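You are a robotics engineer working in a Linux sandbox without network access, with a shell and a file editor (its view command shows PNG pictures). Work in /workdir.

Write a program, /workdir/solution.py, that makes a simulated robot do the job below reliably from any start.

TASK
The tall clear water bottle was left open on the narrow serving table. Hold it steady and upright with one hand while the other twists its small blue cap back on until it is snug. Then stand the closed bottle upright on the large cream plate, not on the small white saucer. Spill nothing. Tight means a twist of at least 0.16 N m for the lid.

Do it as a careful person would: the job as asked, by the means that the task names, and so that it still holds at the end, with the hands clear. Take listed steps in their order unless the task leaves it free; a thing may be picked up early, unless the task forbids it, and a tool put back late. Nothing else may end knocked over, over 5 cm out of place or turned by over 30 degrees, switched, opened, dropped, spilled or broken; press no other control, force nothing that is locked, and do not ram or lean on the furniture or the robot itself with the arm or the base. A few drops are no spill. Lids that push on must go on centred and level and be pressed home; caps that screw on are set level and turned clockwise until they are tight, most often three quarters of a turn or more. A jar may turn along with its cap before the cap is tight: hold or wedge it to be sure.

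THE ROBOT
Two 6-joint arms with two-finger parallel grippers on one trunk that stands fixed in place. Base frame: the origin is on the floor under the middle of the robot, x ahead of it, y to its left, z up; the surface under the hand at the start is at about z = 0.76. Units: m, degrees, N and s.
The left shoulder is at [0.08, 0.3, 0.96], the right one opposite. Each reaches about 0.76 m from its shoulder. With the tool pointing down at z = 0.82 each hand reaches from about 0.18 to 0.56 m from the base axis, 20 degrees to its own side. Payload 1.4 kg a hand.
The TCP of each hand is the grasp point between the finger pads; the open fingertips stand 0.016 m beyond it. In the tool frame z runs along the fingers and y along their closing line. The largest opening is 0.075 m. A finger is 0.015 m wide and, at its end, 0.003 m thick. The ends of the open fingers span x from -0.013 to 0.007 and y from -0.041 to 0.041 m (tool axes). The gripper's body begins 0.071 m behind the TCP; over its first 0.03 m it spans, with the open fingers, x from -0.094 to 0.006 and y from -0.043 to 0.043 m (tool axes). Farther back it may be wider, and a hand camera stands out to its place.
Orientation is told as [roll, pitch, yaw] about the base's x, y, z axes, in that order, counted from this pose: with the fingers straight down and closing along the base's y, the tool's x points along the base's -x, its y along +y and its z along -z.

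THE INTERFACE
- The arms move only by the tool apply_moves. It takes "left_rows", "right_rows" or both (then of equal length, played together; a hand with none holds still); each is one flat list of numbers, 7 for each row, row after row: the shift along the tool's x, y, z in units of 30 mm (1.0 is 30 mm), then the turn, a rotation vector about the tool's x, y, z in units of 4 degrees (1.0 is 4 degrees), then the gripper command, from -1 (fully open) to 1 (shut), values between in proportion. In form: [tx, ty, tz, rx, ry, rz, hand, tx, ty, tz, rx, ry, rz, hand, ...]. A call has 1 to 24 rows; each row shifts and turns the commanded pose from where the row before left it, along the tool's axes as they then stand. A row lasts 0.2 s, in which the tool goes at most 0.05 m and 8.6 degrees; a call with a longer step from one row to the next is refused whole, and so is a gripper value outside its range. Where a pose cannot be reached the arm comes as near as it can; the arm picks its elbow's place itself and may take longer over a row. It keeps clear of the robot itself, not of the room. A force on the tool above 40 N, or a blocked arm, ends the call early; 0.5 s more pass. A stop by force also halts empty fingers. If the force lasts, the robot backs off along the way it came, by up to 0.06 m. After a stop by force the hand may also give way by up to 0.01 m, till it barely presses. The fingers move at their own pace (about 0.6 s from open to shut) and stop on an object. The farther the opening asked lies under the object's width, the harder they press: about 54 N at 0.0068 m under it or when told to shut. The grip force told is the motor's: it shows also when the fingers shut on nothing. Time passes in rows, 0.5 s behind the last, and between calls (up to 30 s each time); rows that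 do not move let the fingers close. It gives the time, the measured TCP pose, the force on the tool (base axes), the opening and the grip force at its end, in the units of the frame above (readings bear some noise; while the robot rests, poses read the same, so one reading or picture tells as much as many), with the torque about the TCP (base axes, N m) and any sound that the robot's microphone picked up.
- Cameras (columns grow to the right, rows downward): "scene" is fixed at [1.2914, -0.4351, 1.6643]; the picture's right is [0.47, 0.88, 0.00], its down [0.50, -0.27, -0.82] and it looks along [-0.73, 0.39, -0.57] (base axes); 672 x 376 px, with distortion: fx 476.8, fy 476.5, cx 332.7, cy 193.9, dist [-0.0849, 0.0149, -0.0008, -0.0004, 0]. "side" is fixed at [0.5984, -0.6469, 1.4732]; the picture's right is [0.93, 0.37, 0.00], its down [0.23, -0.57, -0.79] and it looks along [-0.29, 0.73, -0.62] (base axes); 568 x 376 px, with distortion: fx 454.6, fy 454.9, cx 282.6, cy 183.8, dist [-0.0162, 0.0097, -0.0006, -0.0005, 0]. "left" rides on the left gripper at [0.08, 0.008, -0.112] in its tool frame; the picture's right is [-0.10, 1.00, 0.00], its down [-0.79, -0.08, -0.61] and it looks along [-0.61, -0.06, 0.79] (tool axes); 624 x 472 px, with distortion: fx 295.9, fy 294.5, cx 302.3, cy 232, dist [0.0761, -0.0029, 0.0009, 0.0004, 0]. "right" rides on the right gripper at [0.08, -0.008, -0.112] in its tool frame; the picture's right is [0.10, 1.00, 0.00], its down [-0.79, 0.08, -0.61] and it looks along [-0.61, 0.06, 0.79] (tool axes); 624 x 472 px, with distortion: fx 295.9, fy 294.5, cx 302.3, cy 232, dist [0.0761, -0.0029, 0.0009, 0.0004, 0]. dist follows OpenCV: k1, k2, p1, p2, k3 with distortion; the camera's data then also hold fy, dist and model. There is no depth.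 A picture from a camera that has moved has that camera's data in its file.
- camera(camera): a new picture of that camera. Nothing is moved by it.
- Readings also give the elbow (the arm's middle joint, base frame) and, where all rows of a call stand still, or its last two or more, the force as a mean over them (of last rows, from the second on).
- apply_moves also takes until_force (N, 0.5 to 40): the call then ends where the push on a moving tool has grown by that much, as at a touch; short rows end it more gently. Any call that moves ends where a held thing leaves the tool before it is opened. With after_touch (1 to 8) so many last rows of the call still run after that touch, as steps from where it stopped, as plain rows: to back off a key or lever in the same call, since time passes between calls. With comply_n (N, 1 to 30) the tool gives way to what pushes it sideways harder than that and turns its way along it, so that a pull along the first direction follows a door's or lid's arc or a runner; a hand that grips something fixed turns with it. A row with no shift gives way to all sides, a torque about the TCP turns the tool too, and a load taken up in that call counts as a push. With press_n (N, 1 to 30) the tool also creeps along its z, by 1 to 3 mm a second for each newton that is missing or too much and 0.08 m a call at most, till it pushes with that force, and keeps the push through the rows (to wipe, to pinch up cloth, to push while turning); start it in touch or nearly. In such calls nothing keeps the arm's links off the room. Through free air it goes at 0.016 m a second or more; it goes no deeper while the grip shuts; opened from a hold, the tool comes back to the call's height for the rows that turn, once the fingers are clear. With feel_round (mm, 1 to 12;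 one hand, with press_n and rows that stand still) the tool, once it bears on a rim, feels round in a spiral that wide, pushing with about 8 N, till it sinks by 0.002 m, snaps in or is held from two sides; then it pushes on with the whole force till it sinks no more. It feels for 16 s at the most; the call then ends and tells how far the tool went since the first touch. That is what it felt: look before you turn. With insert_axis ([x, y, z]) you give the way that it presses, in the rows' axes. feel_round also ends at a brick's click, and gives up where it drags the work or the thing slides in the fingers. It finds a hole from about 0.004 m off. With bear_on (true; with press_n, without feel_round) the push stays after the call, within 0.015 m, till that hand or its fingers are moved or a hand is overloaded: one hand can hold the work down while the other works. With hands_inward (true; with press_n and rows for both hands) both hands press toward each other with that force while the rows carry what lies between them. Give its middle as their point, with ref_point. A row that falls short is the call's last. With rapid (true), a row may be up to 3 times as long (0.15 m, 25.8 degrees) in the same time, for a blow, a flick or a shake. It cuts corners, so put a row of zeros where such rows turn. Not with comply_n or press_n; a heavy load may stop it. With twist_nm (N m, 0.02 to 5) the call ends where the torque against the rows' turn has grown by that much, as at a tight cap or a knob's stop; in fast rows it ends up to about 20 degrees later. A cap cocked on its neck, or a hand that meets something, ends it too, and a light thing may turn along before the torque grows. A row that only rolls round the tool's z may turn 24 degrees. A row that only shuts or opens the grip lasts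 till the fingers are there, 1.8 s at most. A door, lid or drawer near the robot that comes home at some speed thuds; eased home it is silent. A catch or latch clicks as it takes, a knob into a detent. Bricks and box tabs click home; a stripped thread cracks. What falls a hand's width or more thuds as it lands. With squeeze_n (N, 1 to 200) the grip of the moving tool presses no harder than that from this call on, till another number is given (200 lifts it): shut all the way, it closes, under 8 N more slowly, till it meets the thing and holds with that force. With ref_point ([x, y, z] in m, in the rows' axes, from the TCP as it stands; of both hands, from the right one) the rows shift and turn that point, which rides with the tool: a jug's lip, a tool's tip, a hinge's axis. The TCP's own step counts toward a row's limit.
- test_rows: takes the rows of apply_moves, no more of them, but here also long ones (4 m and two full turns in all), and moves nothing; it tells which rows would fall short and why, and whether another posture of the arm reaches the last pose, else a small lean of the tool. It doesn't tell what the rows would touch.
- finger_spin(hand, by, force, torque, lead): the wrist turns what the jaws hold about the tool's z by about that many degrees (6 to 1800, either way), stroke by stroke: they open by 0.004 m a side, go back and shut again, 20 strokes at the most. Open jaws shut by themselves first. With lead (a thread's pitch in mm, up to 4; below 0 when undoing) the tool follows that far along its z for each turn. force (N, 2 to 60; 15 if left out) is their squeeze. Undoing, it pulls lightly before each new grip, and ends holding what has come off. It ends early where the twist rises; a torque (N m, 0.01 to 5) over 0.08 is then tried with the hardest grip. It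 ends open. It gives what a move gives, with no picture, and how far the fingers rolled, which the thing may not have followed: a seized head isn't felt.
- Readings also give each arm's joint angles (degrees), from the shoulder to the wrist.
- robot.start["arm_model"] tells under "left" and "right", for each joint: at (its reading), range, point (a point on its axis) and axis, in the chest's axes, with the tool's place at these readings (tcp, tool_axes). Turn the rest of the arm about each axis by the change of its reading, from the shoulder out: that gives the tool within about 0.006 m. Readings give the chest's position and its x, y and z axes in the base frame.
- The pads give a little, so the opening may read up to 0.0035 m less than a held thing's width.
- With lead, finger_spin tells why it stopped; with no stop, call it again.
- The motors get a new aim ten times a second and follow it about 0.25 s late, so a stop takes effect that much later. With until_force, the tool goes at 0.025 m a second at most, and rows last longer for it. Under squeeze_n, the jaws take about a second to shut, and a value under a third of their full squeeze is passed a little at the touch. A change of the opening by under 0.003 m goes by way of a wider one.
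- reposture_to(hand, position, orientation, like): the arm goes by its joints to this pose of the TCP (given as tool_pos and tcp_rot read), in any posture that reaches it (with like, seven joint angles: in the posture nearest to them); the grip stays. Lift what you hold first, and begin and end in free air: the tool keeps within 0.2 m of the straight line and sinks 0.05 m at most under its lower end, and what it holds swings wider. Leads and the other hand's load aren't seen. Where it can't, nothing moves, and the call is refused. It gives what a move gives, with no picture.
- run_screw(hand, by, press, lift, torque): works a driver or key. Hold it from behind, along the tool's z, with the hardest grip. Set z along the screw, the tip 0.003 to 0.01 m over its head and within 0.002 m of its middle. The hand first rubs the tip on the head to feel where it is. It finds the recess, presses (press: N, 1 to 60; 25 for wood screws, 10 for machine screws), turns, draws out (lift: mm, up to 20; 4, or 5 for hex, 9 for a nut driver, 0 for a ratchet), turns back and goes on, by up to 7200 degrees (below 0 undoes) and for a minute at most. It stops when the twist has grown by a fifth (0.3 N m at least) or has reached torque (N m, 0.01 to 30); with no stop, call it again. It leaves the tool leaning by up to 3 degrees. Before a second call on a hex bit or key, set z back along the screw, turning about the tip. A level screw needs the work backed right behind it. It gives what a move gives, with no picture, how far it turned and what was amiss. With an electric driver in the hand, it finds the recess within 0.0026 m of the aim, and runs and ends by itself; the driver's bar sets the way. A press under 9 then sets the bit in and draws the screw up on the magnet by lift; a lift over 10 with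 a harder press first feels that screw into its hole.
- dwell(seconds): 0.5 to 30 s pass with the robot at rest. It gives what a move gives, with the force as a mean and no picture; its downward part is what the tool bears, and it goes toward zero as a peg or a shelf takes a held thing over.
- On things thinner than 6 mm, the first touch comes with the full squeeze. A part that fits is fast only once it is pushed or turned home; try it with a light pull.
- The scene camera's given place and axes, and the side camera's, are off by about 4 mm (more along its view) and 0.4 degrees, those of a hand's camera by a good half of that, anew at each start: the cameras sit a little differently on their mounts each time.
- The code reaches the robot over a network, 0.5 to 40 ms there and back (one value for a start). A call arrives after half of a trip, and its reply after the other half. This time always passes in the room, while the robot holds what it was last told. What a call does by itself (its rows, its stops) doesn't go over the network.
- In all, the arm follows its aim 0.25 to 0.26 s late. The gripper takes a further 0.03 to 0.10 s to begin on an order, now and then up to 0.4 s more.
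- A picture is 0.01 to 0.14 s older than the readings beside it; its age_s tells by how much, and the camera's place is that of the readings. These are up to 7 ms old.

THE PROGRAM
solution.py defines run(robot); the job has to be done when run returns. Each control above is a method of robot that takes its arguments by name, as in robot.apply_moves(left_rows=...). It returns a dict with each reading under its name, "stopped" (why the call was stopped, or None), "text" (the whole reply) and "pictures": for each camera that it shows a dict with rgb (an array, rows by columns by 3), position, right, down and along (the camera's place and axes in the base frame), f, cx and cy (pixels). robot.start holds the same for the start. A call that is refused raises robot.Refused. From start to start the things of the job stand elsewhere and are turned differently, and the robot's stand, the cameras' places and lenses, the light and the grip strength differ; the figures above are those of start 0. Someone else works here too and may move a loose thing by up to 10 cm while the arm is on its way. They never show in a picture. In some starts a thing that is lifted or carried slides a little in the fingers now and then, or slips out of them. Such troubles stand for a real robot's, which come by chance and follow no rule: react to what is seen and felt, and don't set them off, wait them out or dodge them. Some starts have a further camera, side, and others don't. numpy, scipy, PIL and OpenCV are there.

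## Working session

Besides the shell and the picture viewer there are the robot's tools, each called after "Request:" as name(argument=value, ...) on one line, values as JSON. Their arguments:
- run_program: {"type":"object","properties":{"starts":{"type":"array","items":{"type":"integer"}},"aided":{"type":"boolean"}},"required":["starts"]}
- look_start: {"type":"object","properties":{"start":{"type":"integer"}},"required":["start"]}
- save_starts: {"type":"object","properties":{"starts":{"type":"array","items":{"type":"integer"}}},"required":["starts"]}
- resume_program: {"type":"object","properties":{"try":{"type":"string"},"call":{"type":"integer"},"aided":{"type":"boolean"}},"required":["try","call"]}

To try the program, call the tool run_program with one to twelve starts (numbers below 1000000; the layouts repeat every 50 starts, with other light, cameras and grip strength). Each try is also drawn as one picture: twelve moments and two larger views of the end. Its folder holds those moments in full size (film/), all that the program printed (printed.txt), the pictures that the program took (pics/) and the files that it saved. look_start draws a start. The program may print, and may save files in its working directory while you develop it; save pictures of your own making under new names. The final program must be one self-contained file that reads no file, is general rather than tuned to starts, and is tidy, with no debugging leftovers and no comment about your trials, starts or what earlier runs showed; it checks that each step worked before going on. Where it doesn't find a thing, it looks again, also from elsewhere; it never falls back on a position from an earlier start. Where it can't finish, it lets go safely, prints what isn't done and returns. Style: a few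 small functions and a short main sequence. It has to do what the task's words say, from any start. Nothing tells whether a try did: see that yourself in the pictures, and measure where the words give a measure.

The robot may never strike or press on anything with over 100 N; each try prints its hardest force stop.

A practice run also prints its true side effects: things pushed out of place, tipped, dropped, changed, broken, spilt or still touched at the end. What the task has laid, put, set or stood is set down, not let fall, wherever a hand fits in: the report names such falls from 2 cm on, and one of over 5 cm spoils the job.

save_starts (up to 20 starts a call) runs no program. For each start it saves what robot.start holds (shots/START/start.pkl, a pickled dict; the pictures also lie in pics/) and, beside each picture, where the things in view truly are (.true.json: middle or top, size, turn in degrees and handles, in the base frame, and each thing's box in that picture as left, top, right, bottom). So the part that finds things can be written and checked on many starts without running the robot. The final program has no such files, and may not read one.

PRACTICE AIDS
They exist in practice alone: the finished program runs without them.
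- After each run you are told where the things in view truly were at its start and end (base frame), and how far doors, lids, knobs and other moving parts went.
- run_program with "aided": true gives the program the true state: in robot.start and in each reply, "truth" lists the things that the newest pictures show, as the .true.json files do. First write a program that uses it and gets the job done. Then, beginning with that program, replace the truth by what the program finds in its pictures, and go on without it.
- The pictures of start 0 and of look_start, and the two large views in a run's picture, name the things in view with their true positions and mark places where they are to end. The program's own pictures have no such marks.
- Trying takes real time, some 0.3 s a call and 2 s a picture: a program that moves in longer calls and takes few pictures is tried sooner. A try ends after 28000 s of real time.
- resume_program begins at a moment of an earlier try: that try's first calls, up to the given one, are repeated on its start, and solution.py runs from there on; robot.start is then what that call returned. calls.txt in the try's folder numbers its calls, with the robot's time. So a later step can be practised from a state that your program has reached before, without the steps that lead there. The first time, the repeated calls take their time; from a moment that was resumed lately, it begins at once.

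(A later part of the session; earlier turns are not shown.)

```bash
cd /workdir/dev; cat p3_job.py; cat dbg.py; cat lib.py; cat build.sh
```

```text
# ---------------------------------------------------------------- finding

STATIONS = [("right", 45, 62), ("right", 10, 70), ("right", -25, 72), ("left", -45, 60), ("left", 0, 72),
            ("left", 45, 84), ("left", 90, 84), ("left", 20, 62), ("left", -25, 84),
            ("right", -45, 62), ("right", -10, 60), ("right", 25, 84)]


def park(arm, yaw=None, pitch=70):
    """Raise the hand above everything and draw it in."""
    if arm.aim[2] < 1.02:
        arm.move(arm.aim + 0.03 * UP, arm.aim_rot, speed=0.08)
        arm.move(at_height(arm.aim, 1.05), facing(yaw_of(arm.aim_rot), min(65, pitch_of(arm.aim_rot) + 25)))
    yaw = {"left": 0, "right": -20}[arm.name] if yaw is None else yaw
    arm.move(arm.polar(0.25, yaw, 1.08), facing(yaw, pitch), speed=0.24)


def survey(arms, things):
    """Look over the table with the given arms, from one station after another, until the things are found."""
    views = fixed_views(arms[0].robot)
    stations = [(arm, yaw, pitch) for name, yaw, pitch in STATIONS for arm in arms if arm.name == name]
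    for count, (arm, yaw, pitch) in enumerate(stations, 1):
        park(arm, yaw, pitch)
        views.append(arm.look())
        if count >= 2 * len(arms) + 1:
            places = [locate(views, thing) for thing in things]
            if all(place is not None for place in places):
                for arm in arms:
                    park(arm)
                return places
    raise Trouble("not everything was found on the table")


def table_spots(bottle, cap, plate):
    """Free places that must be on the table, since they lie between things that stand on it."""
    shares = np.linspace(0, 1, 16)
    ends = [plate + 0.06 * heading(yaw) for yaw in range(0, 360, 45)]
    spots = [(1 - a) * (bottle + b * (cap - bottle)) + a * end for a in shares for b in shares[:12:2] for end in ends]
    return [spot for spot in np.unique(np.round(spots, 2), axis=0) if apart(spot, plate) > 0.16]


def best_spot(spots, cost, allowed=lambda spot: True):
    spot = next((spot for spot in sorted(spots, key=cost) if allowed(spot)), None)
    if spot is None:
        raise Trouble("no free place is within reach")
    return spot


# ---------------------------------------------------------------- the bottle

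GRIP_HEIGHT, GRIP_PITCH, STAND_OFF = 0.093, 17, 0.11
BOTTLE_HEIGHT, BOTTLE_WEIGHT, PLATE_FLOOR = 0.213, 4.4, TABLE + 0.007


def side_yaw(arm, foot, back):
    """The heading for holding a bottle at this place with room to come from so far back, or None."""
    grip = at_height(foot, TABLE + GRIP_HEIGHT)
    for offset in (0, 15, -15, 30, -30, 45, -45, 60, -60):
        yaw = arm.bearing(foot) + offset
        way, rot = heading(yaw), facing(yaw, GRIP_PITCH)
        if apart(grip - (back + 0.12) * way, arm.base) > 0.19 and all(
                arm.reaches(p, rot) for p in (grip + 0.05 * UP + 0.015 * way, grip - back * way, grip - back * way + 0.04 * UP)):
            return yaw
    return None


def side_grip(pose, yaw, back):
    """The tool pose that is square to the bottle and so far short of holding it."""
    tilt = Rotation.align_vectors(axis_of(pose), UP)[0].as_matrix()
    return pose[:3] + tilt @ (GRIP_HEIGHT * UP - back * heading(yaw)), tilt @ facing(yaw, GRIP_PITCH)


def holds_bottle(arm):
    return arm.grip > 0 and 0.054 < arm.gap < 0.068


def take_bottle(arm, foot):
    """Close in on the bottle from the side, steering by the hand's camera, and grip it."""
    yaw = side_yaw(arm, foot, STAND_OFF)
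    if yaw is None:
        raise Trouble("the bottle is out of reach")
    away = -STAND_OFF * heading(yaw)
    arm.fingers(-1)
    arm.move(at_height(foot + 1.3 * away, 1.02), facing(yaw, 55))
    seen = locate([arm.look()] + fixed_views(arm.robot), bottle_from_afar, near=foot)
    note('hover',arm.name,seen if seen is None else mm(seen-foot),SPY.tr()) #D
    if seen is not None and apart(seen, foot) > 0.045:
        raise Trouble("the bottle has been moved")
    arm.reach(at_height(foot + 1.15 * away, TABLE + GRIP_HEIGHT + 0.035), facing(yaw, GRIP_PITCH + 5))
    pose, score = fit(arm.look(), bottle_close, np.r_[foot, 0, 0], 0.05, 0.05, 0.045, 7, count=5000)
    note('first',score,mm(pose[:3]-foot),np.degrees(pose[3:]).round(1),SPY.tr()) #D
    for back in (0.085, 0.055, 0.055, 0.055):
        if score < 0.5:
            break
        arm.reach(*side_grip(pose, yaw, back), speed=0.08)
        before, (pose, score) = pose, fit(arm.look(), bottle_close, pose, 0.015, 0.02, 0.015, 4)
        note('close',score,mm(pose[:3]-foot),np.degrees(pose[3:]).round(1),SPY.tr()) #D
        if back < 0.06 and score >= 0.5 and abs((pose - before)[:3] @ heading(yaw + 90)) < 0.002:
            arm.reach(*side_grip(pose, yaw, 0.03), speed=0.05)
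            arm.reach(*side_grip(pose, yaw, 0), speed=0.05)
            note('before',SPY.tr()) #D
            arm.fingers(1, squeeze_n=40)
            arm.yaw, arm.grip_height = yaw, arm.pos[2] - TABLE
            note('grip',arm.gap*1e3,mm(arm.pos),SPY.tr()) #D
            if holds_bottle(arm):
                return
            break
    let_go(arm)
    raise Trouble("the bottle was not gripped")


def let_go(arm):
    """Open the hand and draw it back from the bottle."""
    arm.fingers(-1)
    arm.move(arm.aim - 0.075 * heading(yaw_of(arm.aim_rot)) + 0.005 * UP, arm.aim_rot, speed=0.06)


def hop(arm, spot, level=TABLE, lift=0.03):
    """Lift the held bottle, bring it to a spot and set it down there, in one move."""
    yaw = side_yaw(arm, spot, 0.075)
    if yaw is None:
        raise Trouble("the place for the bottle is out of reach")
    begin, end, high = arm.goal, at_height(spot, level + arm.grip_height - 0.003), TABLE + arm.grip_height + lift
    length, degrees, along = arm.arc(begin, arm.goal_rot, end, turn((yaw - arm.yaw) * UP) @ arm.goal_rot)
    shares = np.cumsum(np.interp(range(24), [3, 6, 16, 19], [0, 1, 1, 0]))
    loads = np.interp(range(24), [-1, 2, 20, 23], [0, BOTTLE_WEIGHT, BOTTLE_WEIGHT, 0])
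    heights = np.interp(range(24), [1, 4, 17, 21], [begin[2], high, high, end[2]])
    stop = arm.play([arm.braced(at_height(pos, height), rot, load)
                     for (pos, rot), height, load in zip(map(along, shares / shares[-1]), heights, loads)],
                    rapid=bool(length > 0.52 or degrees > 85))
    (arm.goal, arm.goal_rot), arm.yaw, arm.grip_height = along(1), yaw, arm.pos[2] - level
    note('hop',mm(arm.goal),mm(arm.pos-arm.goal),angles(arm.rot@arm.goal_rot.T).round(1),SPY.tr()) #D
    if stop or not holds_bottle(arm):
        let_go(arm)
        raise Trouble("the bottle slipped in the hand")


# ---------------------------------------------------------------- the cap

PINCH, FINGERTIP = np.array([-0.002, 0, 0.010]), np.array([0.007, 0, 0.016])
SEAT_DEPTH, TIGHT = 0.0065, 0.33


def steepest(arm, points):
    """The steepest pitch at which the hand reaches all these points."""
    return next((pitch for pitch in range(90, 42, -4)
                 if all(arm.reaches(point, facing(arm.bearing(point), pitch), 2) for point in points)), 42)


def pinch(foot, rot, clearance):
    """Where the tool is when its pads are beside a cap and its tips so far above the cap's lower rim."""
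    return at_height(foot - rot @ PINCH, foot[2] + clearance - (rot @ FINGERTIP)[2])


def holds_cap(arm):
    return arm.grip > 0 and 0.026 < arm.gap < 0.036


def take_cap(arm, foot, most_pitch):
    """Come down on the cap, steering by the hand's camera, pinch it and lift it."""
    yaw = arm.bearing(foot)
    arm.pitch = min(most_pitch, steepest(arm, [foot + 0.015 * (UP + heading(yaw)), foot + 0.08 * UP]))
    rot = facing(yaw, arm.pitch)
    arm.fingers(-1)
    arm.move(pinch(foot, rot, 0.12) - 0.04 * heading(yaw), facing(yaw, max(arm.pitch, 55)))
    seen = locate([arm.look()], cap_lying, near=foot)
    note('cap hover',arm.pitch,seen if seen is None else mm(seen-foot),SPY.tr()) #D
    if seen is None or apart(seen, foot) > 0.045:
        raise Trouble("the cap has been moved")
    pose = np.r_[seen, 0, 0]
    for clearance, window in ((0.06, 0.035), (0.025, 0.012), (0.016, 0.006)):
        arm.reach(pinch(pose[:3], rot, clearance), rot, speed=0.1)
        pose, score = fit(arm.look(), cap_lying, pose * [1, 1, 1, 0, 0], window, window, window, 6)
        note('cap',score,mm(pose[:3]-foot),np.degrees(pose[3:]).round(1),SPY.tr()) #D
        if score < 0.62:
            raise Trouble("the cap has been moved")
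    arm.reach(pinch(pose[:3], rot, 0.004), speed=0.04)
    arm.glide(arm.aim - 0.006 * UP, arm.aim_rot, speed=0.02)
    note('cap low',mm(arm.pos-pinch(pose[:3], rot, 0)),SPY.tr()) #D
    arm.fingers(1, squeeze_n=20)
    note('cap grip',arm.gap*1e3,SPY.tr()) #D
    arm.move(arm.goal + 0.04 * UP, speed=0.06)
    if not holds_cap(arm):
        raise Trouble("the cap was not gripped")


def find_cap_in_hand(arm, view):
    """The middle of the held cap's lower rim, in the tool's axes."""
    guess = arm.pos - pinch(np.zeros(3), arm.rot, 0.003)
    pose, score = fit(view, cap_held, np.r_[guess, 0, 0], 0.005, 0.007, 0.007)
    note('in hand',score,m1(pose[:3]-guess),SPY.tr()) #D
    if score < 0.3 or not holds_cap(arm):
        raise Trouble("the cap slipped in the hand")
    return arm.rot.T @ (pose[:3] - arm.pos)


def find_mouth(view, thing, guess, sideways, up):
    pose, score = fit(view, thing, np.r_[guess, 0, 0], sideways, sideways, up, count=int(600 + 100000 * sideways))
    note(thing.__name__,score,m1(pose[:3]-guess)) #D
    if score < 0.3:
        raise Trouble("the bottle's neck is not where it should be")
    return pose[:3]


def land(arm, aim):
    """Come down at a place until the cap is borne, always from the same side so that friction errs alike."""
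    top = aim + 0.012 * UP
    corners = [arm.aim, at_height(arm.aim, top[2]), top + 0.01 * heading(arm.bearing(aim) + 135), top, aim]
    arm.play([(pos, arm.aim_rot) for a, b in zip(corners, corners[1:]) for pos in np.linspace(a, b, 4)[1:]])
    for _ in range(7):
        height = arm.pos[2]
        arm.glide(arm.aim - 0.004 * UP, arm.aim_rot, speed=0.025)
        if height - arm.pos[2] < 0.0015:
            return
    raise Trouble("the cap was lowered and met nothing")


def next_offset(misses):
    """Given the seen offsets from the mouth at which the cap stayed on the rim, the likeliest one to fit."""
    grid = np.mgrid[-4:4.1:0.5, -4:4.1:0.5].reshape(2, -1).T / 1000

    def fits(offsets):
        return np.exp(-(np.linalg.norm(grid[:, None] - offsets, axis=2) / 0.0011) ** 4)

    odds = np.exp(-0.5 * (grid ** 2).sum(1) / 0.0013 ** 2) * np.prod(1 - 0.9 * fits(misses), axis=1)
    return np.r_[grid[np.argmax(fits(grid) @ odds)], 0]


def seat_cap(arm, mouth):
    """Set the cap down on the mouth again and again, mending its place, until it sinks in. Returns the mouth."""
    for window in (0.035, 0.015):
        view = arm.look()
        held, mouth = find_cap_in_hand(arm, view), find_mouth(view, neck_open, mouth, window, window)
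        rot = facing(arm.bearing(mouth), arm.pitch)
        aim = mouth - rot @ held
        if window > 0.02:
            arm.move(at_height(arm.aim, aim[2] + 0.035), arm.aim_rot)
            arm.reach(aim + 0.03 * UP, rot, speed=0.08)
    aim, rim, misses = aim + 0.002 * heading(arm.bearing(mouth) + 90) + 0.004 * UP, 0, []
    arm.glide(at_height(aim, arm.aim[2]), rot)
    while len(misses) < 16 and holds_cap(arm):
        land(arm, aim)
        cap = arm.pos + arm.rot @ held
        if cap[2] < rim - 0.004:
            arm.look();note('SEATED after',len(misses),'want',m1(want[:2]),'enc',m1(cap-mouth),SPY.tr(),show=True) #D
            return cap + SEAT_DEPTH * UP
        was=mouth #D
        rim, mouth = max(rim, cap[2]), find_mouth(arm.look(), neck_open, at_height(mouth, cap[2]), 0.006 if misses else 0.012, 0)
        misses.append((cap - mouth)[:2])
        note('rest',m1(misses[-1]),'dz',m1((mouth-was)[2]),SPY.tr()) #D
        aim = at_height(aim + next_offset(misses) + mouth - cap, arm.aim[2] + 0.008 + rim - cap[2])
        want=next_offset(misses) #D
    raise Trouble("the cap did not go onto the neck")


def stroke_ends(arm, mouth, pitch, least):
    """The headings from and to which the hand can turn the cap; a flat hand stays above the least heading."""
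    ends = []
    for step in (5, -5):
        yaw = middle = arm.bearing(mouth)
        while abs(yaw - middle) < 70 and (step > 0 or yaw > least or pitch > 62) and arm.reaches(
                pinch(mouth, rot := facing(yaw + step, pitch), -0.008), rot, 3):
            yaw += step
        ends.append(yaw)
    return ends


def swing(arm, centre, degrees, sink=0.0, **options):
    """Turn the hand about the upright line through a point."""
    shares = np.linspace(0, 1, int(abs(degrees) / 6.5) + 2)[1:]
    return arm.play([(centre + turn(s * degrees * UP) @ (arm.aim - centre) - s * sink * UP, turn(s * degrees * UP) @ arm.aim_rot)
                     for s in shares], **options)


def stroke(arm, mouth, end):
    """Turn the held cap clockwise up to a heading and let go of it. Returns the angle and whether it is tight."""
    begin = yaw_of(arm.rot)
    resisted = swing(arm, mouth, min(end - yaw_of(arm.aim_rot), 0), 0.002, twist_nm=0.22)
    ms=[arm.moment[2]] #D
    for _ in range(7 if resisted else 0):
        if arm.moment[2] < TIGHT:
            swing(arm, mouth, -2.5)
            ms.append(arm.moment[2]) #D
    result = begin - yaw_of(arm.rot), bool(resisted and arm.moment[2] >= TIGHT)
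    note('stroke',bool(resisted),result[0],ms,arm.gap*1e3,SPY.tr(),show=result[1]) #D
    arm.glide(arm.pos, arm.rot)
    arm.fingers(-0.4)
    return result


def regrip(arm, mouth, yaw, pitch):
    """Turn the open hand back to a heading, centre it on the cap and pinch. Returns the mouth."""
    arm.glide(pinch(mouth, rot := facing(yaw_of(arm.rot), pitch), -0.003), rot, speed=0.06)
    swing(arm, mouth, yaw - yaw_of(rot))
    rot = facing(yaw, pitch)
    for _ in range(3):
        mouth = find_mouth(arm.look(), neck_capped, mouth, 0.008, 0.006)
        if np.linalg.norm(pinch(mouth, rot, -0.005) - arm.pos) < 0.002:
            break
        arm.reach(pinch(mouth, rot, -0.005), rot, speed=0.04)
    arm.fingers(1, squeeze_n=20)
    if not holds_cap(arm):
        raise Trouble("the cap was not gripped again")
    return arm.pos - pinch(np.zeros(3), arm.rot, -0.005)


# ---------------------------------------------------------------- the job

class Job:
    """The steps of the job, and what is known of its state."""

    def __init__(self, robot):
        self.robot, self.left, self.right = robot, Arm(robot, "left"), Arm(robot, "right")
        self.cap = self.plate = self.spots = self.mouth = None
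        self.turned, self.tight, self.done = 0.0, False, False

    def next_step(self):
        if not holds_bottle(self.left):
            return self.hold_bottle
        if self.tight:
            return self.stand_on_plate
        if self.mouth is not None:
            return self.tighten_cap
        return self.put_cap_on if holds_cap(self.right) else self.fetch_cap

    def handy_spots(self, most=0.66):
        return [spot for spot in self.spots if 0.37 < apart(spot, self.left.base) < most]

    def work_spot(self):
        """The place for the bottle at which the right hand turns best."""
        return best_spot(self.handy_spots(), lambda spot: max(apart(spot, self.right.base), 0.34) + 0.1 * apart(spot, self.left.base))

    def hold_bottle(self):
        """Get the bottle into the left hand; the right hand first passes it along if it stands out of reach."""
        left, right = self.left, self.right
        for arm in (right, left):
            park(arm)
        if self.tight or holds_cap(right):
            bottle, self.plate = survey([right, left], [bottle_from_afar, plate_lying])
        else:
            bottle, self.cap, self.plate = survey([right, left], [bottle_from_afar, cap_lying, plate_lying])
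            self.spots = table_spots(bottle, self.cap, self.plate)
            note('survey',mm((bottle-truth('b'))[:2]),mm((self.cap-truth('c'))[:2]),mm((self.plate-truth('p'))[:2])) #D
        if side_yaw(left, bottle, STAND_OFF) is None and not holds_cap(right):
            spot = best_spot(self.handy_spots(0.63), lambda spot: apart(spot, bottle),
                             lambda spot: apart(spot, self.cap) > 0.09 and side_yaw(right, spot, 0.075) is not None)
            take_bottle(right, bottle)
            hop(right, spot + at_height(right.goal - bottle, 0))
            let_go(right)
            park(right)
            bottle = spot
        take_bottle(left, bottle)

    def fetch_cap(self):
        """Bring the bottle out of the right hand's way and pick up the cap."""
        left, right, work = self.left, self.right, self.work_spot()
        cap, self.cap = survey([right], [cap_lying])[0] if self.cap is None else self.cap, None

        def room(spot):
            return min((spot - right.base) @ heading(right.bearing(cap) + 90), 0.14)

        if room(left.goal) < 0.14 or room(work) == 0.14:
            self.shift_bottle(best_spot(self.handy_spots(), lambda spot: 0.1 * apart(spot, work) - room(spot)))
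        take_cap(right, cap, steepest(right, [work + 0.26 * UP + 0.02 * heading(right.bearing(work))]))

    def shift_bottle(self, spot):
        if apart(self.left.goal, spot) > 0.015:
            hop(self.left, spot)

    def put_cap_on(self):
        left, right, work = self.left, self.right, self.work_spot()
        yaw = min(right.bearing(right.aim), right.bearing(work) - 30)
        for bearing in (right.bearing(right.aim), yaw):
            right.move(right.polar(0.31, bearing, 1.03), facing(bearing, right.pitch))
        self.shift_bottle(work)
        yaw = right.bearing(work) - 25
        right.move(right.polar(apart(work, right.base) - 0.08, yaw, 1.03), facing(yaw, right.pitch))
        self.mouth, self.turned = seat_cap(right, at_height(left.pos, TABLE + BOTTLE_HEIGHT)), 0.0

    def tighten_cap(self):
        """Turn the seated cap stroke by stroke until the wrist feels that it is tight."""
        right, least = self.right, self.left.yaw + 60
        ends = {pitch: stroke_ends(right, self.mouth, pitch, least) for pitch in range(90, 41, -6)}
        pitch = max(ends, key=lambda pitch: min(ends[pitch][0] - ends[pitch][1], 110) + 0.5 * pitch)
        note('ranges',pitch,np.round(ends[pitch]),least) #D
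        if holds_cap(right):
            self.turned += stroke(right, self.mouth, stroke_ends(right, self.mouth, right.pitch, least)[1])[0]
        else:
            rot = facing(right.bearing(self.mouth), pitch)
            right.reach(pinch(self.mouth, rot, 0.04), rot)
            self.mouth = find_mouth(right.look(), neck_capped, self.mouth, 0.02, 0.015)
        while self.turned < 720:
            self.mouth = regrip(right, self.mouth, ends[pitch][0], pitch)
            angle, resisted = stroke(right, self.mouth, ends[pitch][1])
            self.turned += max(angle, 10)
            if resisted and self.turned > 170:
                note('turned',self.turned,show=True) #D
                self.tight = True
                return park(right)
        raise Trouble("the cap does not get tight")

    def stand_on_plate(self):
        """Set the bottle down in the middle of the plate, and let go once it is seen to be there."""
        left = self.left
        views = fixed_views(self.robot)
        plate = locate(views, plate_lying, near=self.plate)
        note('plate',plate if plate is None else mm((plate-truth('p'))[:2]),mm((truth('b')-truth('p'))[:2]),SPY.tr(),show=True) #D
        self.plate = survey([self.right], [plate_lying])[0] if plate is None else plate
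        if apart(left.goal, self.plate) > 0.015:
            return hop(left, self.plate, PLATE_FLOOR, 0.045)
        foot = at_height(left.pos, left.pos[2] - GRIP_HEIGHT)
        let_go(left)
        pose, score = fit(left.look(), bottle_close, np.r_[foot, 0, 0], 0.02, 0.02, 0.02, 7)
        note('end',score,np.degrees(pose[3:]).round(1),SPY.tr(),show=True) #D
        if score < 0.5:
            raise Trouble("the bottle is not seen standing on the plate")
        self.done = True

    def back_off(self):
        """After a step has failed, bring the right hand clear."""
        if self.mouth is not None and not self.tight:
            self.right.fingers(-0.4)
        park(self.right)

    def leave(self):
        """Put down the cap if it is still held, and bring both hands clear."""
        left, right = self.left, self.right
        if holds_cap(right):
            spot = best_spot(self.spots, lambda spot: apart(spot, right.base) - 3 * min(apart(spot, left.pos), 0.15))
            rot = facing(right.bearing(spot), right.pitch)
            right.move(pinch(spot, rot, 0.04), rot)
            right.move(pinch(spot, rot, -0.01), speed=0.03)
            right.fingers(-1)
        if holds_bottle(left):
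            let_go(left)
        for arm in (right, left):
            park(arm)


def run(robot):
    job, troubles = Job(robot), 0
    for _ in range(30):
        try:
            job.next_step()()
        except (Trouble, robot.Refused) as trouble:
            print("Trouble:", trouble)
            note('TROUBLE',trouble,SPY.tr(),show=True) #D
            troubles += 1
            job.back_off()
        if job.done or troubles == 8:
            break
    job.leave()
    fixed_views(robot);note('time',SPY.last['time'],show=True) #D
    print("Done." if job.done else "Not done: the bottle is not on the plate" + ("." if job.tight else " and its cap is not tight."))


# ======== development wrapper (not part of the final program)
import pickle, sys, traceback
def fmt(v,n=3): return np.array2string(np.asarray(v,float),precision=n,suppress_small=True,floatmode='fixed',separator=',',max_line_width=200).replace(' ','')
SPY=None
class Spy:
    def __init__(s,robot):
        s.robot=robot; s.start=robot.start; s.Refused=robot.Refused; s.log=[]; s.T={}; s.last=robot.start; s.n=0; s.calls=[]
        s.take(robot.start)
    def take(s,r):
        for t in r.get('truth') or []: s.T[t['name']]=t
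    def who(s):
        f=sys._getframe(2);n=[]
        while f and len(n)<8:
            n.append(f.f_code.co_name);f=f.f_back
        return [x for x in n if x not in('look','play','glide','move','reach','fingers','call','<listcomp>','<genexpr>','<lambda>','fixed_views')][0]
    def __getattr__(s,name):
        def call(*a,**k):
            r=getattr(s.robot,name)(*a,**k); s.take(r); s.n+=1; who=s.who()
            if name=='camera':
                r2=dict(r);r2['reply']={x:y for x,y in s.last.items() if x not in('pictures','arm_model')};r2['T']=dict(s.T);r2['n']=s.n
                s.log.append((who,k['camera'],r2))
            else:
                s.last=r; s.calls.append((s.n,who,name,k,{x:y for x,y in r.items() if x not in('pictures','text')}))
                t=[l for l in r['text'].split('\n') if not l.startswith(('left','right','chest','time','stops so','stopped in'))]
                t+=[l[:40] for l in r['text'].split('\n') if 'out of reach' in l]
                if r['stopped'] and 'torque grew' not in r['stopped']: t.append(r['stopped'][:70])
                if t: note('TEXT',who,t,show=True)
            return r
        return call
    def tr(s):
        return ' '.join(f"{k}{mm(s.T[n]['centre'])}t{s.T[n].get('tilt')}"+(f"y{s.T[n].get('yaw'):.0f}" if k=='C' else '') for k,n in(('B','water bottle'),('C','lid')) if n in s.T)
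LOGF=open('notes.txt','w',buffering=1)
def note(*a,show=False):
  for f in [LOGF]+[sys.stdout]*show:
    print(f"[{SPY.n} p{len(SPY.log)-1}]",*[fmt(x) if isinstance(x,np.ndarray) else (round(float(x),2) if isinstance(x,(float,np.floating)) else x) for x in a],file=f)
def truth(name): return np.array(SPY.T.get({'b':'water bottle','c':'lid','p':'side plate'}[name],{'centre':[0,0,0]})['centre'])
def mm(v): return fmt(np.asarray(v)*1e3,0).replace('.','')
def m1(v): return fmt(np.asarray(v)*1e3,1)
real_run=run
def run(robot):
    global SPY
    SPY=Spy(robot)
    try: real_run(SPY)
    except Exception: traceback.print_exc(file=sys.stdout)
    finally:
        pickle.dump(SPY.log,open('log.pkl','wb')); pickle.dump((SPY.calls,{k:v for k,v in robot.start.items() if k!='pictures'}),open('calls.pkl','wb'))
import os
os.environ['OMP_NUM_THREADS']=os.environ['OPENBLAS_NUM_THREADS']='1'
import sys,pickle,glob,time; sys.path.insert(0,'/workdir/dev')
for f in ('p0_head','p1_arm','p2_see'): exec(compile(open(f'/workdir/dev/{f}.py').read(),f,'exec'))
from mont import mont
import geo
def fmt(v,n=3): return np.array2string(np.asarray(v,float),precision=n,suppress_small=True,floatmode='fixed',separator=',',max_line_width=200).replace(' ','')
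class Rec(View):
    def match(s,c,*a,**k):
        s.curves.append(c); return View.match(s,c,*a,**k)
def curves(view,thing,pose):
    r=Rec(view.lens); r.curves=[]; thing(r,pose[None],1); return r.curves
def draw(view,items,box=None,S=2,gamma=.65,rad=1.5):
    im=cv2.resize(view.lens['rgb'][:,:,::-1].copy(),None,fx=S,fy=S,interpolation=cv2.INTER_CUBIC)
    im=(255*(im/255)**gamma).astype(np.uint8)
    for cs,col in items:
      for c in cs:
        for z in c.ravel():
            if abs(z)<5000: cv2.circle(im,(int(((z.real+.5)*S-.5)*16),int(((z.imag+.5)*S-.5)*16)),int(rad*16),col,-1,cv2.LINE_AA,4)
    if box is not None:
        P=300*S;im=cv2.copyMakeBorder(im,P,P,P,P,0);b=[int(np.clip(x,-290,900))*S+P for x in box];im=im[b[1]:b[3],b[0]:b[2]]
    return im
def around(view,p,w,h=None):
    z=view.lathe(np.r_[p[:3],0,0][None],0,0,[0])[0,0];h=h or w;return (z.real-w,z.imag-h,z.real+w,z.imag+h)
def log(run): return pickle.load(open(glob.glob(f'/workdir/runs/{run}')[0]+'/log.pkl','rb'))
def runs(pat): return sorted((r.split('/')[-1] for r in glob.glob(f'/workdir/runs/{pat}')),key=lambda r:(r[:3],int(r.split('start')[1])))
NAME={'b':'water bottle','c':'lid','p':'side plate'}
#!/bin/sh
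cd /workdir/dev; cat p0_head.py p1_arm.py p2_see.py p3_job.py $1 dbg.py > ../solution.py; python -c "import ast;ast.parse(open('/workdir/solution.py').read())"
```

```bash
cd /workdir/runs; for s in 152 154; do echo == $s; cat 023_start$s/notes.txt | cut -c1-220; done
```

```text
== 152
[20 p6] survey [3,0] [10,5] [9,1]
[25 p9] hover right [2,6,0] B[504,-282,866]t0 C[630,-293,766]t0y-90
[28 p10] first 0.87 [-11,4,4] [1.700,-2.600] B[504,-282,866]t0 C[630,-293,766]t0y-90
[32 p11] close 0.77 [-15,4,2] [3.200,-2.400] B[504,-282,866]t0 C[630,-293,766]t0y-90
[35 p12] close 0.84 [-10,5,3] [1.700,-2.500] B[504,-282,866]t0 C[630,-293,766]t0y-90
[41 p12] before B[504,-282,866]t0 C[630,-293,766]t0y-90
[42 p12] grip 62.3 [501,-281,856] B[504,-281,867]t0 C[630,-293,766]t0y-90
[43 p12] hop [513,-129,853] [1,0,4] [0.000,0.000,0.200] B[516,-129,867]t1 C[630,-293,766]t0y-90
[53 p15] hover left None B[517,-131,866]t0 C[630,-293,766]t0y-90
[58 p16] first 0.75 [-3,-15,27] [-4.100,3.600] B[517,-131,866]t0 C[630,-293,766]t0y-90
[62 p17] close 0.81 [-9,-15,26] [-3.200,3.200] B[517,-131,866]t0 C[630,-293,766]t0y-90
[67 p18] close 0.81 [-11,-12,24] [-2.700,2.100] B[517,-131,866]t0 C[630,-293,766]t0y-90
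[72 p18] before B[517,-131,866]t0 C[630,-293,766]t0y-90
[73 p18] grip 61.6 [506,-139,877] B[516,-132,867]t0 C[630,-293,766]t0y-90
[76 p19] cap hover 62 [-6,1,0] B[516,-132,867]t0 C[630,-293,766]t0y-90
[81 p20] cap 0.97 [-5,0,-2] [-2.200,-1.900] B[516,-132,867]t0 C[630,-293,766]t0y-90
[84 p21] cap 0.96 [-5,-2,-2] [-1.100,-0.500] B[516,-132,867]t0 C[630,-293,766]t0y-90
[87 p22] cap 0.96 [-5,-4,-2] [-0.900,-1.200] B[516,-132,867]t0 C[630,-293,766]t0y-90
[90 p22] cap low [-1,-0,4] B[516,-132,867]t0 C[630,-293,766]t0y-90
[91 p22] cap grip 30.7 B[516,-132,867]t0 C[630,-287,767]t0y-91
[95 p22] hop [510,-160,874] [15,-9,62] [-6.500,-6.600,0.800] B[522,-144,868]t6 C[361,-368,1012]t6y-111
[97 p22] TROUBLE the bottle slipped in the hand B[517,-136,866]t0 C[361,-368,1012]t6y-111
[121 p32] hover left None B[517,-136,866]t0 C[289,-387,1062]t15y-118
[125 p33] first 0.76 [6,-14,27] [-3.800,3.500] B[517,-136,866]t0 C[289,-387,1062]t15y-118
[129 p34] close 0.85 [0,-13,26] [-3.200,3.100] B[517,-136,866]t0 C[289,-387,1062]t15y-118
[134 p35] close 0.79 [-3,-10,23] [-1.700,1.600] B[517,-136,866]t0 C[289,-387,1062]t15y-118
[138 p35] before B[517,-136,866]t0 C[289,-387,1062]t15y-118
[139 p35] grip 62.0 [506,-144,876] B[516,-137,867]t0 C[289,-387,1062]t15y-118
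[142 p35] hop [510,-160,874] [2,1,3] [-0.300,0.000,-0.100] B[521,-153,867]t0 C[348,-407,1018]t7y-118
[144 p36] in hand 0.58 [-5.3,2.3,-1.8] B[521,-153,867]t0 C[445,-355,1014]t7y-106
[144 p36] neck_open 0.63 [23.1,7.2,4.9]
[150 p37] in hand 0.68 [-3.3,1.2,-4.3] B[521,-154,867]t0 C[534,-155,1012]t8y-81
[150 p37] neck_open 0.74 [-14.4,3.9,-4.3]
[155 p38] neck_open 0.64 [1.0,-4.1,-0.0]
[155 p38] rest [-2.0,7.6] dz -1.3 B[522,-154,867]t0 C[516,-147,981]t7y-80
[159 p39] neck_open 0.66 [0.5,0.1,-0.0]
[159 p39] rest [-0.7,-1.5] dz 0.3 B[522,-154,867]t0 C[518,-157,981]t8y-80
[163 p40] neck_open 0.69 [-0.4,0.2,0.0]
[163 p40] rest [1.8,1.1] dz 0.2 B[522,-154,867]t0 C[520,-154,981]t7y-80
[167 p41] neck_open 0.65 [0.3,0.0,-0.0]
[167 p41] rest [-1.9,0.3] dz -0.3 B[522,-154,867]t0 C[516,-155,981]t7y-80
[171 p42] neck_open 0.66 [-0.1,-0.1,-0.0]
[171 p42] rest [1.3,-0.3] dz 0.6 B[522,-154,867]t0 C[519,-155,981]t7y-80
[175 p43] neck_open 0.69 [0.2,-0.5,0.0]
[175 p43] rest [-1.1,1.3] dz -0.4 B[522,-154,867]t0 C[517,-154,981]t7y-80
[179 p44] neck_open 0.68 [-0.2,0.3,-0.0]
[179 p44] rest [0.2,-0.2] dz 0.2 B[522,-154,867]t0 C[518,-155,981]t7y-80
[183 p45] neck_open 0.69 [-0.1,0.2,-0.0]
[183 p45] rest [0.6,1.3] dz -0.1 B[522,-154,867]t0 C[519,-154,981]t7y-80
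[188 p46] neck_open 0.67 [0.7,0.3,-0.0]
[188 p46] rest [1.9,-1.9] dz -0.5 B[522,-154,867]t0 C[521,-157,981]t7y-80
[192 p47] neck_open 0.68 [-0.3,-0.6,0.0]
[192 p47] rest [-1.6,0.1] dz 0.4 B[522,-154,867]t0 C[517,-155,981]t7y-80
[196 p48] neck_open 0.67 [0.5,0.2,0.0]
[196 p48] rest [-0.2,-2.9] dz -0.5 B[522,-154,867]t0 C[519,-158,981]t7y-80
[200 p49] neck_open 0.69 [-0.3,-0.2,-0.0]
[200 p49] rest [0.3,0.2] dz 0.4 B[522,-154,867]t0 C[519,-155,981]t7y-80
[205 p50] neck_open 0.66 [0.4,0.2,0.0]
[205 p50] rest [1.7,-2.7] dz -0.2 B[522,-154,867]t0 C[521,-158,981]t7y-80
[208 p51] neck_open 0.69 [-0.1,0.2,0.0]
[208 p51] rest [-1.3,-0.3] dz -0.0 B[522,-154,867]t0 C[518,-156,981]t7y-80
[213 p52] neck_open 0.68 [0.2,-0.5,-0.0]
[213 p52] rest [2.0,-2.1] dz 0.0 B[522,-154,867]t0 C[521,-157,981]t7y-80
[216 p53] neck_open 0.69 [-0.4,-0.1,-0.0]
[216 p53] rest [-0.9,2.7] dz 0.2 B[522,-154,867]t0 C[518,-153,981]t7y-80
[216 p53] TROUBLE the cap did not go onto the neck B[522,-154,867]t0 C[518,-153,981]t7y-80
[220 p53] TEXT put_cap_on ['heard: thud', 'stopped in row 4 (right hand): the held thing left the tool; the comma']
[220 p53] TROUBLE stopped in row 4 (right hand): the held thing left the tool; the commanded pose is now the measured one B[522,-154,867]t0 C[294,-385,1061]t13y-117
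[221 p53] TEXT park ['heard: thud']
[235 p61] TROUBLE not everything was found on the table B[522,-154,866]t0 C[294,-385,1061]t13y-117
[250 p69] TROUBLE not everything was found on the table B[522,-154,866]t0 C[294,-385,1061]t13y-117
[265 p77] TROUBLE not everything was found on the table B[523,-154,866]t0 C[294,-385,1061]t13y-117
[280 p85] TROUBLE not everything was found on the table B[523,-154,866]t0 C[294,-385,1061]t13y-117
[295 p93] TROUBLE not everything was found on the table B[523,-154,866]t0 C[294,-385,1061]t13y-117
[304 p95] time 434.2
== 154
[20 p6] survey [-7,-4] [-7,0] [2,-1]
[26 p9] hover left [8,0,0] B[545,-158,866]t0 C[530,-246,766]t0y-90
[30 p10] first 0.79 [8,-2,9] [1.200,1.100] B[545,-158,866]t0 C[530,-246,766]t0y-90
[33 p11] close 0.83 [7,-4,10] [-0.800,3.100] B[545,-158,866]t0 C[530,-246,766]t0y-90
[37 p12] close 0.83 [6,-5,10] [-1.000,2.800] B[545,-158,866]t0 C[530,-246,766]t0y-90
[40 p13] close 0.84 [5,-5,11] [-0.800,2.400] B[545,-158,866]t0 C[530,-246,766]t0y-90
[45 p13] before B[545,-158,866]t0 C[530,-246,766]t0y-90
[46 p13] grip 63.2 [542,-164,864] B[545,-158,867]t0 C[530,-246,766]t0y-90
[47 p13] hop [500,-100,861] [-2,-2,2] [0.000,0.100,-0.100] B[498,-100,867]t0 C[530,-246,766]t0y-90
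[50 p14] cap hover 66 [-4,-0,0] B[498,-99,867]t0 C[530,-246,766]t0y-90
[53 p15] cap 0.96 [3,-1,-10] [5.800,0.300] B[498,-99,867]t0 C[530,-246,766]t0y-90
[58 p16] cap 0.96 [9,-2,-11] [4.100,0.000] B[498,-99,866]t0 C[530,-246,766]t0y-90
[63 p17] cap 0.95 [9,-2,-10] [4.300,0.500] B[498,-99,866]t0 C[530,-246,766]t0y-90
[67 p17] cap low [-1,0,3] B[498,-99,866]t0 C[530,-246,766]t0y-90
[68 p17] cap grip 30.6 B[499,-99,866]t0 C[530,-247,767]t0y-90
[72 p17] hop [500,-130,860] [-0,-1,4] [0.200,0.300,0.000] B[502,-126,867]t0 C[368,-350,1024]t1y-105
[74 p18] in hand 0.5 [-1.1,1.5,2.6] B[502,-126,867]t0 C[450,-328,1027]t1y-101
[74 p18] neck_open 0.56 [37.9,62.6,-58.0]
[80 p18] TEXT seat_cap ['right hand out of reach, approached as f']
[81 p19] in hand 0.56 [2.5,1.9,-1.0] B[531,-91,869]t15 C[546,-93,967]t6y-75
[81 p19] neck_open 0.15 [5.8,-5.8,-1.9]
[81 p19] TROUBLE the bottle's neck is not where it should be B[531,-91,869]t15 C[546,-93,967]t6y-75
[88 p20] in hand 0.51 [1.8,3.2,-1.2] B[505,-120,869]t13 C[461,-249,947]t14y-93
[88 p20] neck_open 0.54 [-15.2,26.9,-7.0]
[90 p20] TEXT seat_cap ['right hand out of reach, approached as f']
[91 p20] TEXT seat_cap ['right hand out of reach, approached as f']
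[92 p20] TEXT seat_cap ['the left forearm leant on something, up to 4 N']
[93 p20] TEXT seat_cap ['the left forearm leant on something, up to 5 N']
[94 p21] in hand 0.6 [-0.2,2.2,0.8] B[509,-116,869]t12 C[468,-76,1017]t6y-69
[94 p21] neck_open 0.42 [15.6,-6.2,-1.1]
[100 p22] neck_open 0.13 [4.7,9.7,0.0]
[100 p22] TROUBLE the bottle's neck is not where it should be B[509,-117,869]t12 C[475,-45,998]t9y-67
[107 p23] in hand 0.51 [3.8,2.7,-2.2] B[508,-118,869]t12 C[451,-282,1015]t10y-95
[107 p23] neck_open 0.61 [-14.7,31.7,-10.4]
[110 p23] TEXT seat_cap ['the left forearm leant on something, up to 7 N']
[113 p24] in hand 0.54 [1.5,2.3,-1.1] B[508,-118,869]t12 C[474,-92,1006]t1y-71
[113 p24] neck_open 0.41 [14.1,-14.3,1.8]
[120 p25] neck_open 0.3 [-14.6,0.4,0.0]
[120 p25] TROUBLE the bottle's neck is not where it should be B[508,-118,869]t12 C[474,-49,997]t9y-67
[127 p26] in hand 0.5 [2.3,2.5,-1.2] B[508,-119,869]t12 C[453,-281,1017]t10y-95
[127 p26] neck_open 0.6 [-17.2,26.6,-8.1]
[133 p27] in hand 0.55 [1.6,2.3,-0.8] B[508,-119,869]t12 C[473,-96,1005]t2y-72
[133 p27] neck_open 0.42 [17.1,-10.3,-1.4]
[141 p28] neck_open 0.28 [-14.4,0.7,0.0]
[141 p28] TROUBLE the bottle's neck is not where it should be B[507,-120,869]t11 C[474,-50,996]t9y-67
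[148 p29] in hand 0.48 [-0.1,1.9,1.5] B[507,-120,869]t11 C[455,-282,1022]t10y-95
[148 p29] neck_open 0.61 [-17.2,26.3,-8.6]
[154 p30] in hand 0.54 [1.6,2.2,-0.7] B[507,-120,869]t11 C[474,-96,998]t2y-72
[154 p30] neck_open 0.42 [17.9,-11.5,-0.1]
[164 p31] neck_open 0.32 [-11.1,1.8,0.0]
[164 p31] rest [-4.6,59.9] dz 11.8 B[507,-120,869]t11 C[476,-52,992]t9y-68
[169 p32] SEATED after 1 want [0.0,0.0] enc [0.9,1.1,-8.8] B[507,-120,869]t11 C[482,-113,983]t8y-68
[169 p32] ranges 66 [83.000,-37.000] 15.65
[170 p32] TEXT swing ['right hand out of reach, approached as f']
[170 p32] stroke False 52.76 [np.float64(0.03)] 30.8 B[507,-121,869]t11 C[430,-99,976]t13y-121
[172 p32] TEXT stroke ['the left forearm leant on something, up to 5 N', 'heard: thud']
[173 p32] TEXT regrip ['heard: thud']
[175 p33] neck_capped 0.52 [6.4,-5.0,3.8]
[180 p34] neck_capped 0.43 [1.0,0.7,0.8]
[185 p35] neck_capped 0.43 [-0.1,0.1,0.9]
[186 p35] TROUBLE the cap was not gripped again B[507,-121,869]t11 C[430,-99,976]t13y-121
[190 p35] ranges 66 [83.000,-37.000] 15.65
[194 p36] neck_capped 0.42 [6.2,-3.0,-9.2]
[197 p37] neck_capped 0.42 [1.1,1.4,8.0]
[201 p38] neck_capped 0.42 [0.5,-5.1,5.8]
[206 p39] neck_capped 0.43 [1.0,-10.4,9.1]
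[211 p39] TROUBLE the cap was not gripped again B[506,-122,869]t11 C[430,-99,976]t13y-121
[215 p39] ranges 66 [83.000,-37.000] 15.65
[220 p40] neck_capped 0.45 [-2.4,-2.4,4.6]
[223 p41] neck_capped 0.49 [2.1,-4.8,10.4]
[228 p42] neck_capped 0.44 [1.2,-8.1,7.5]
[233 p43] neck_capped 0.46 [-0.9,-2.8,2.1]
[238 p43] TROUBLE the cap was not gripped again B[506,-122,869]t11 C[430,-99,976]t13y-121
[242 p43] ranges 66 [83.000,-37.000] 15.65
[247 p44] neck_capped 0.46 [-0.3,-0.5,-0.9]
[250 p45] neck_capped 0.52 [1.3,-5.7,11.7]
[255 p46] neck_capped 0.46 [1.7,-6.4,6.0]
[260 p47] neck_capped 0.48 [-0.9,-2.3,1.6]
[265 p47] TROUBLE the cap was not gripped again B[505,-123,869]t10 C[430,-99,976]t13y-121
[277 p49] time 390.9
```

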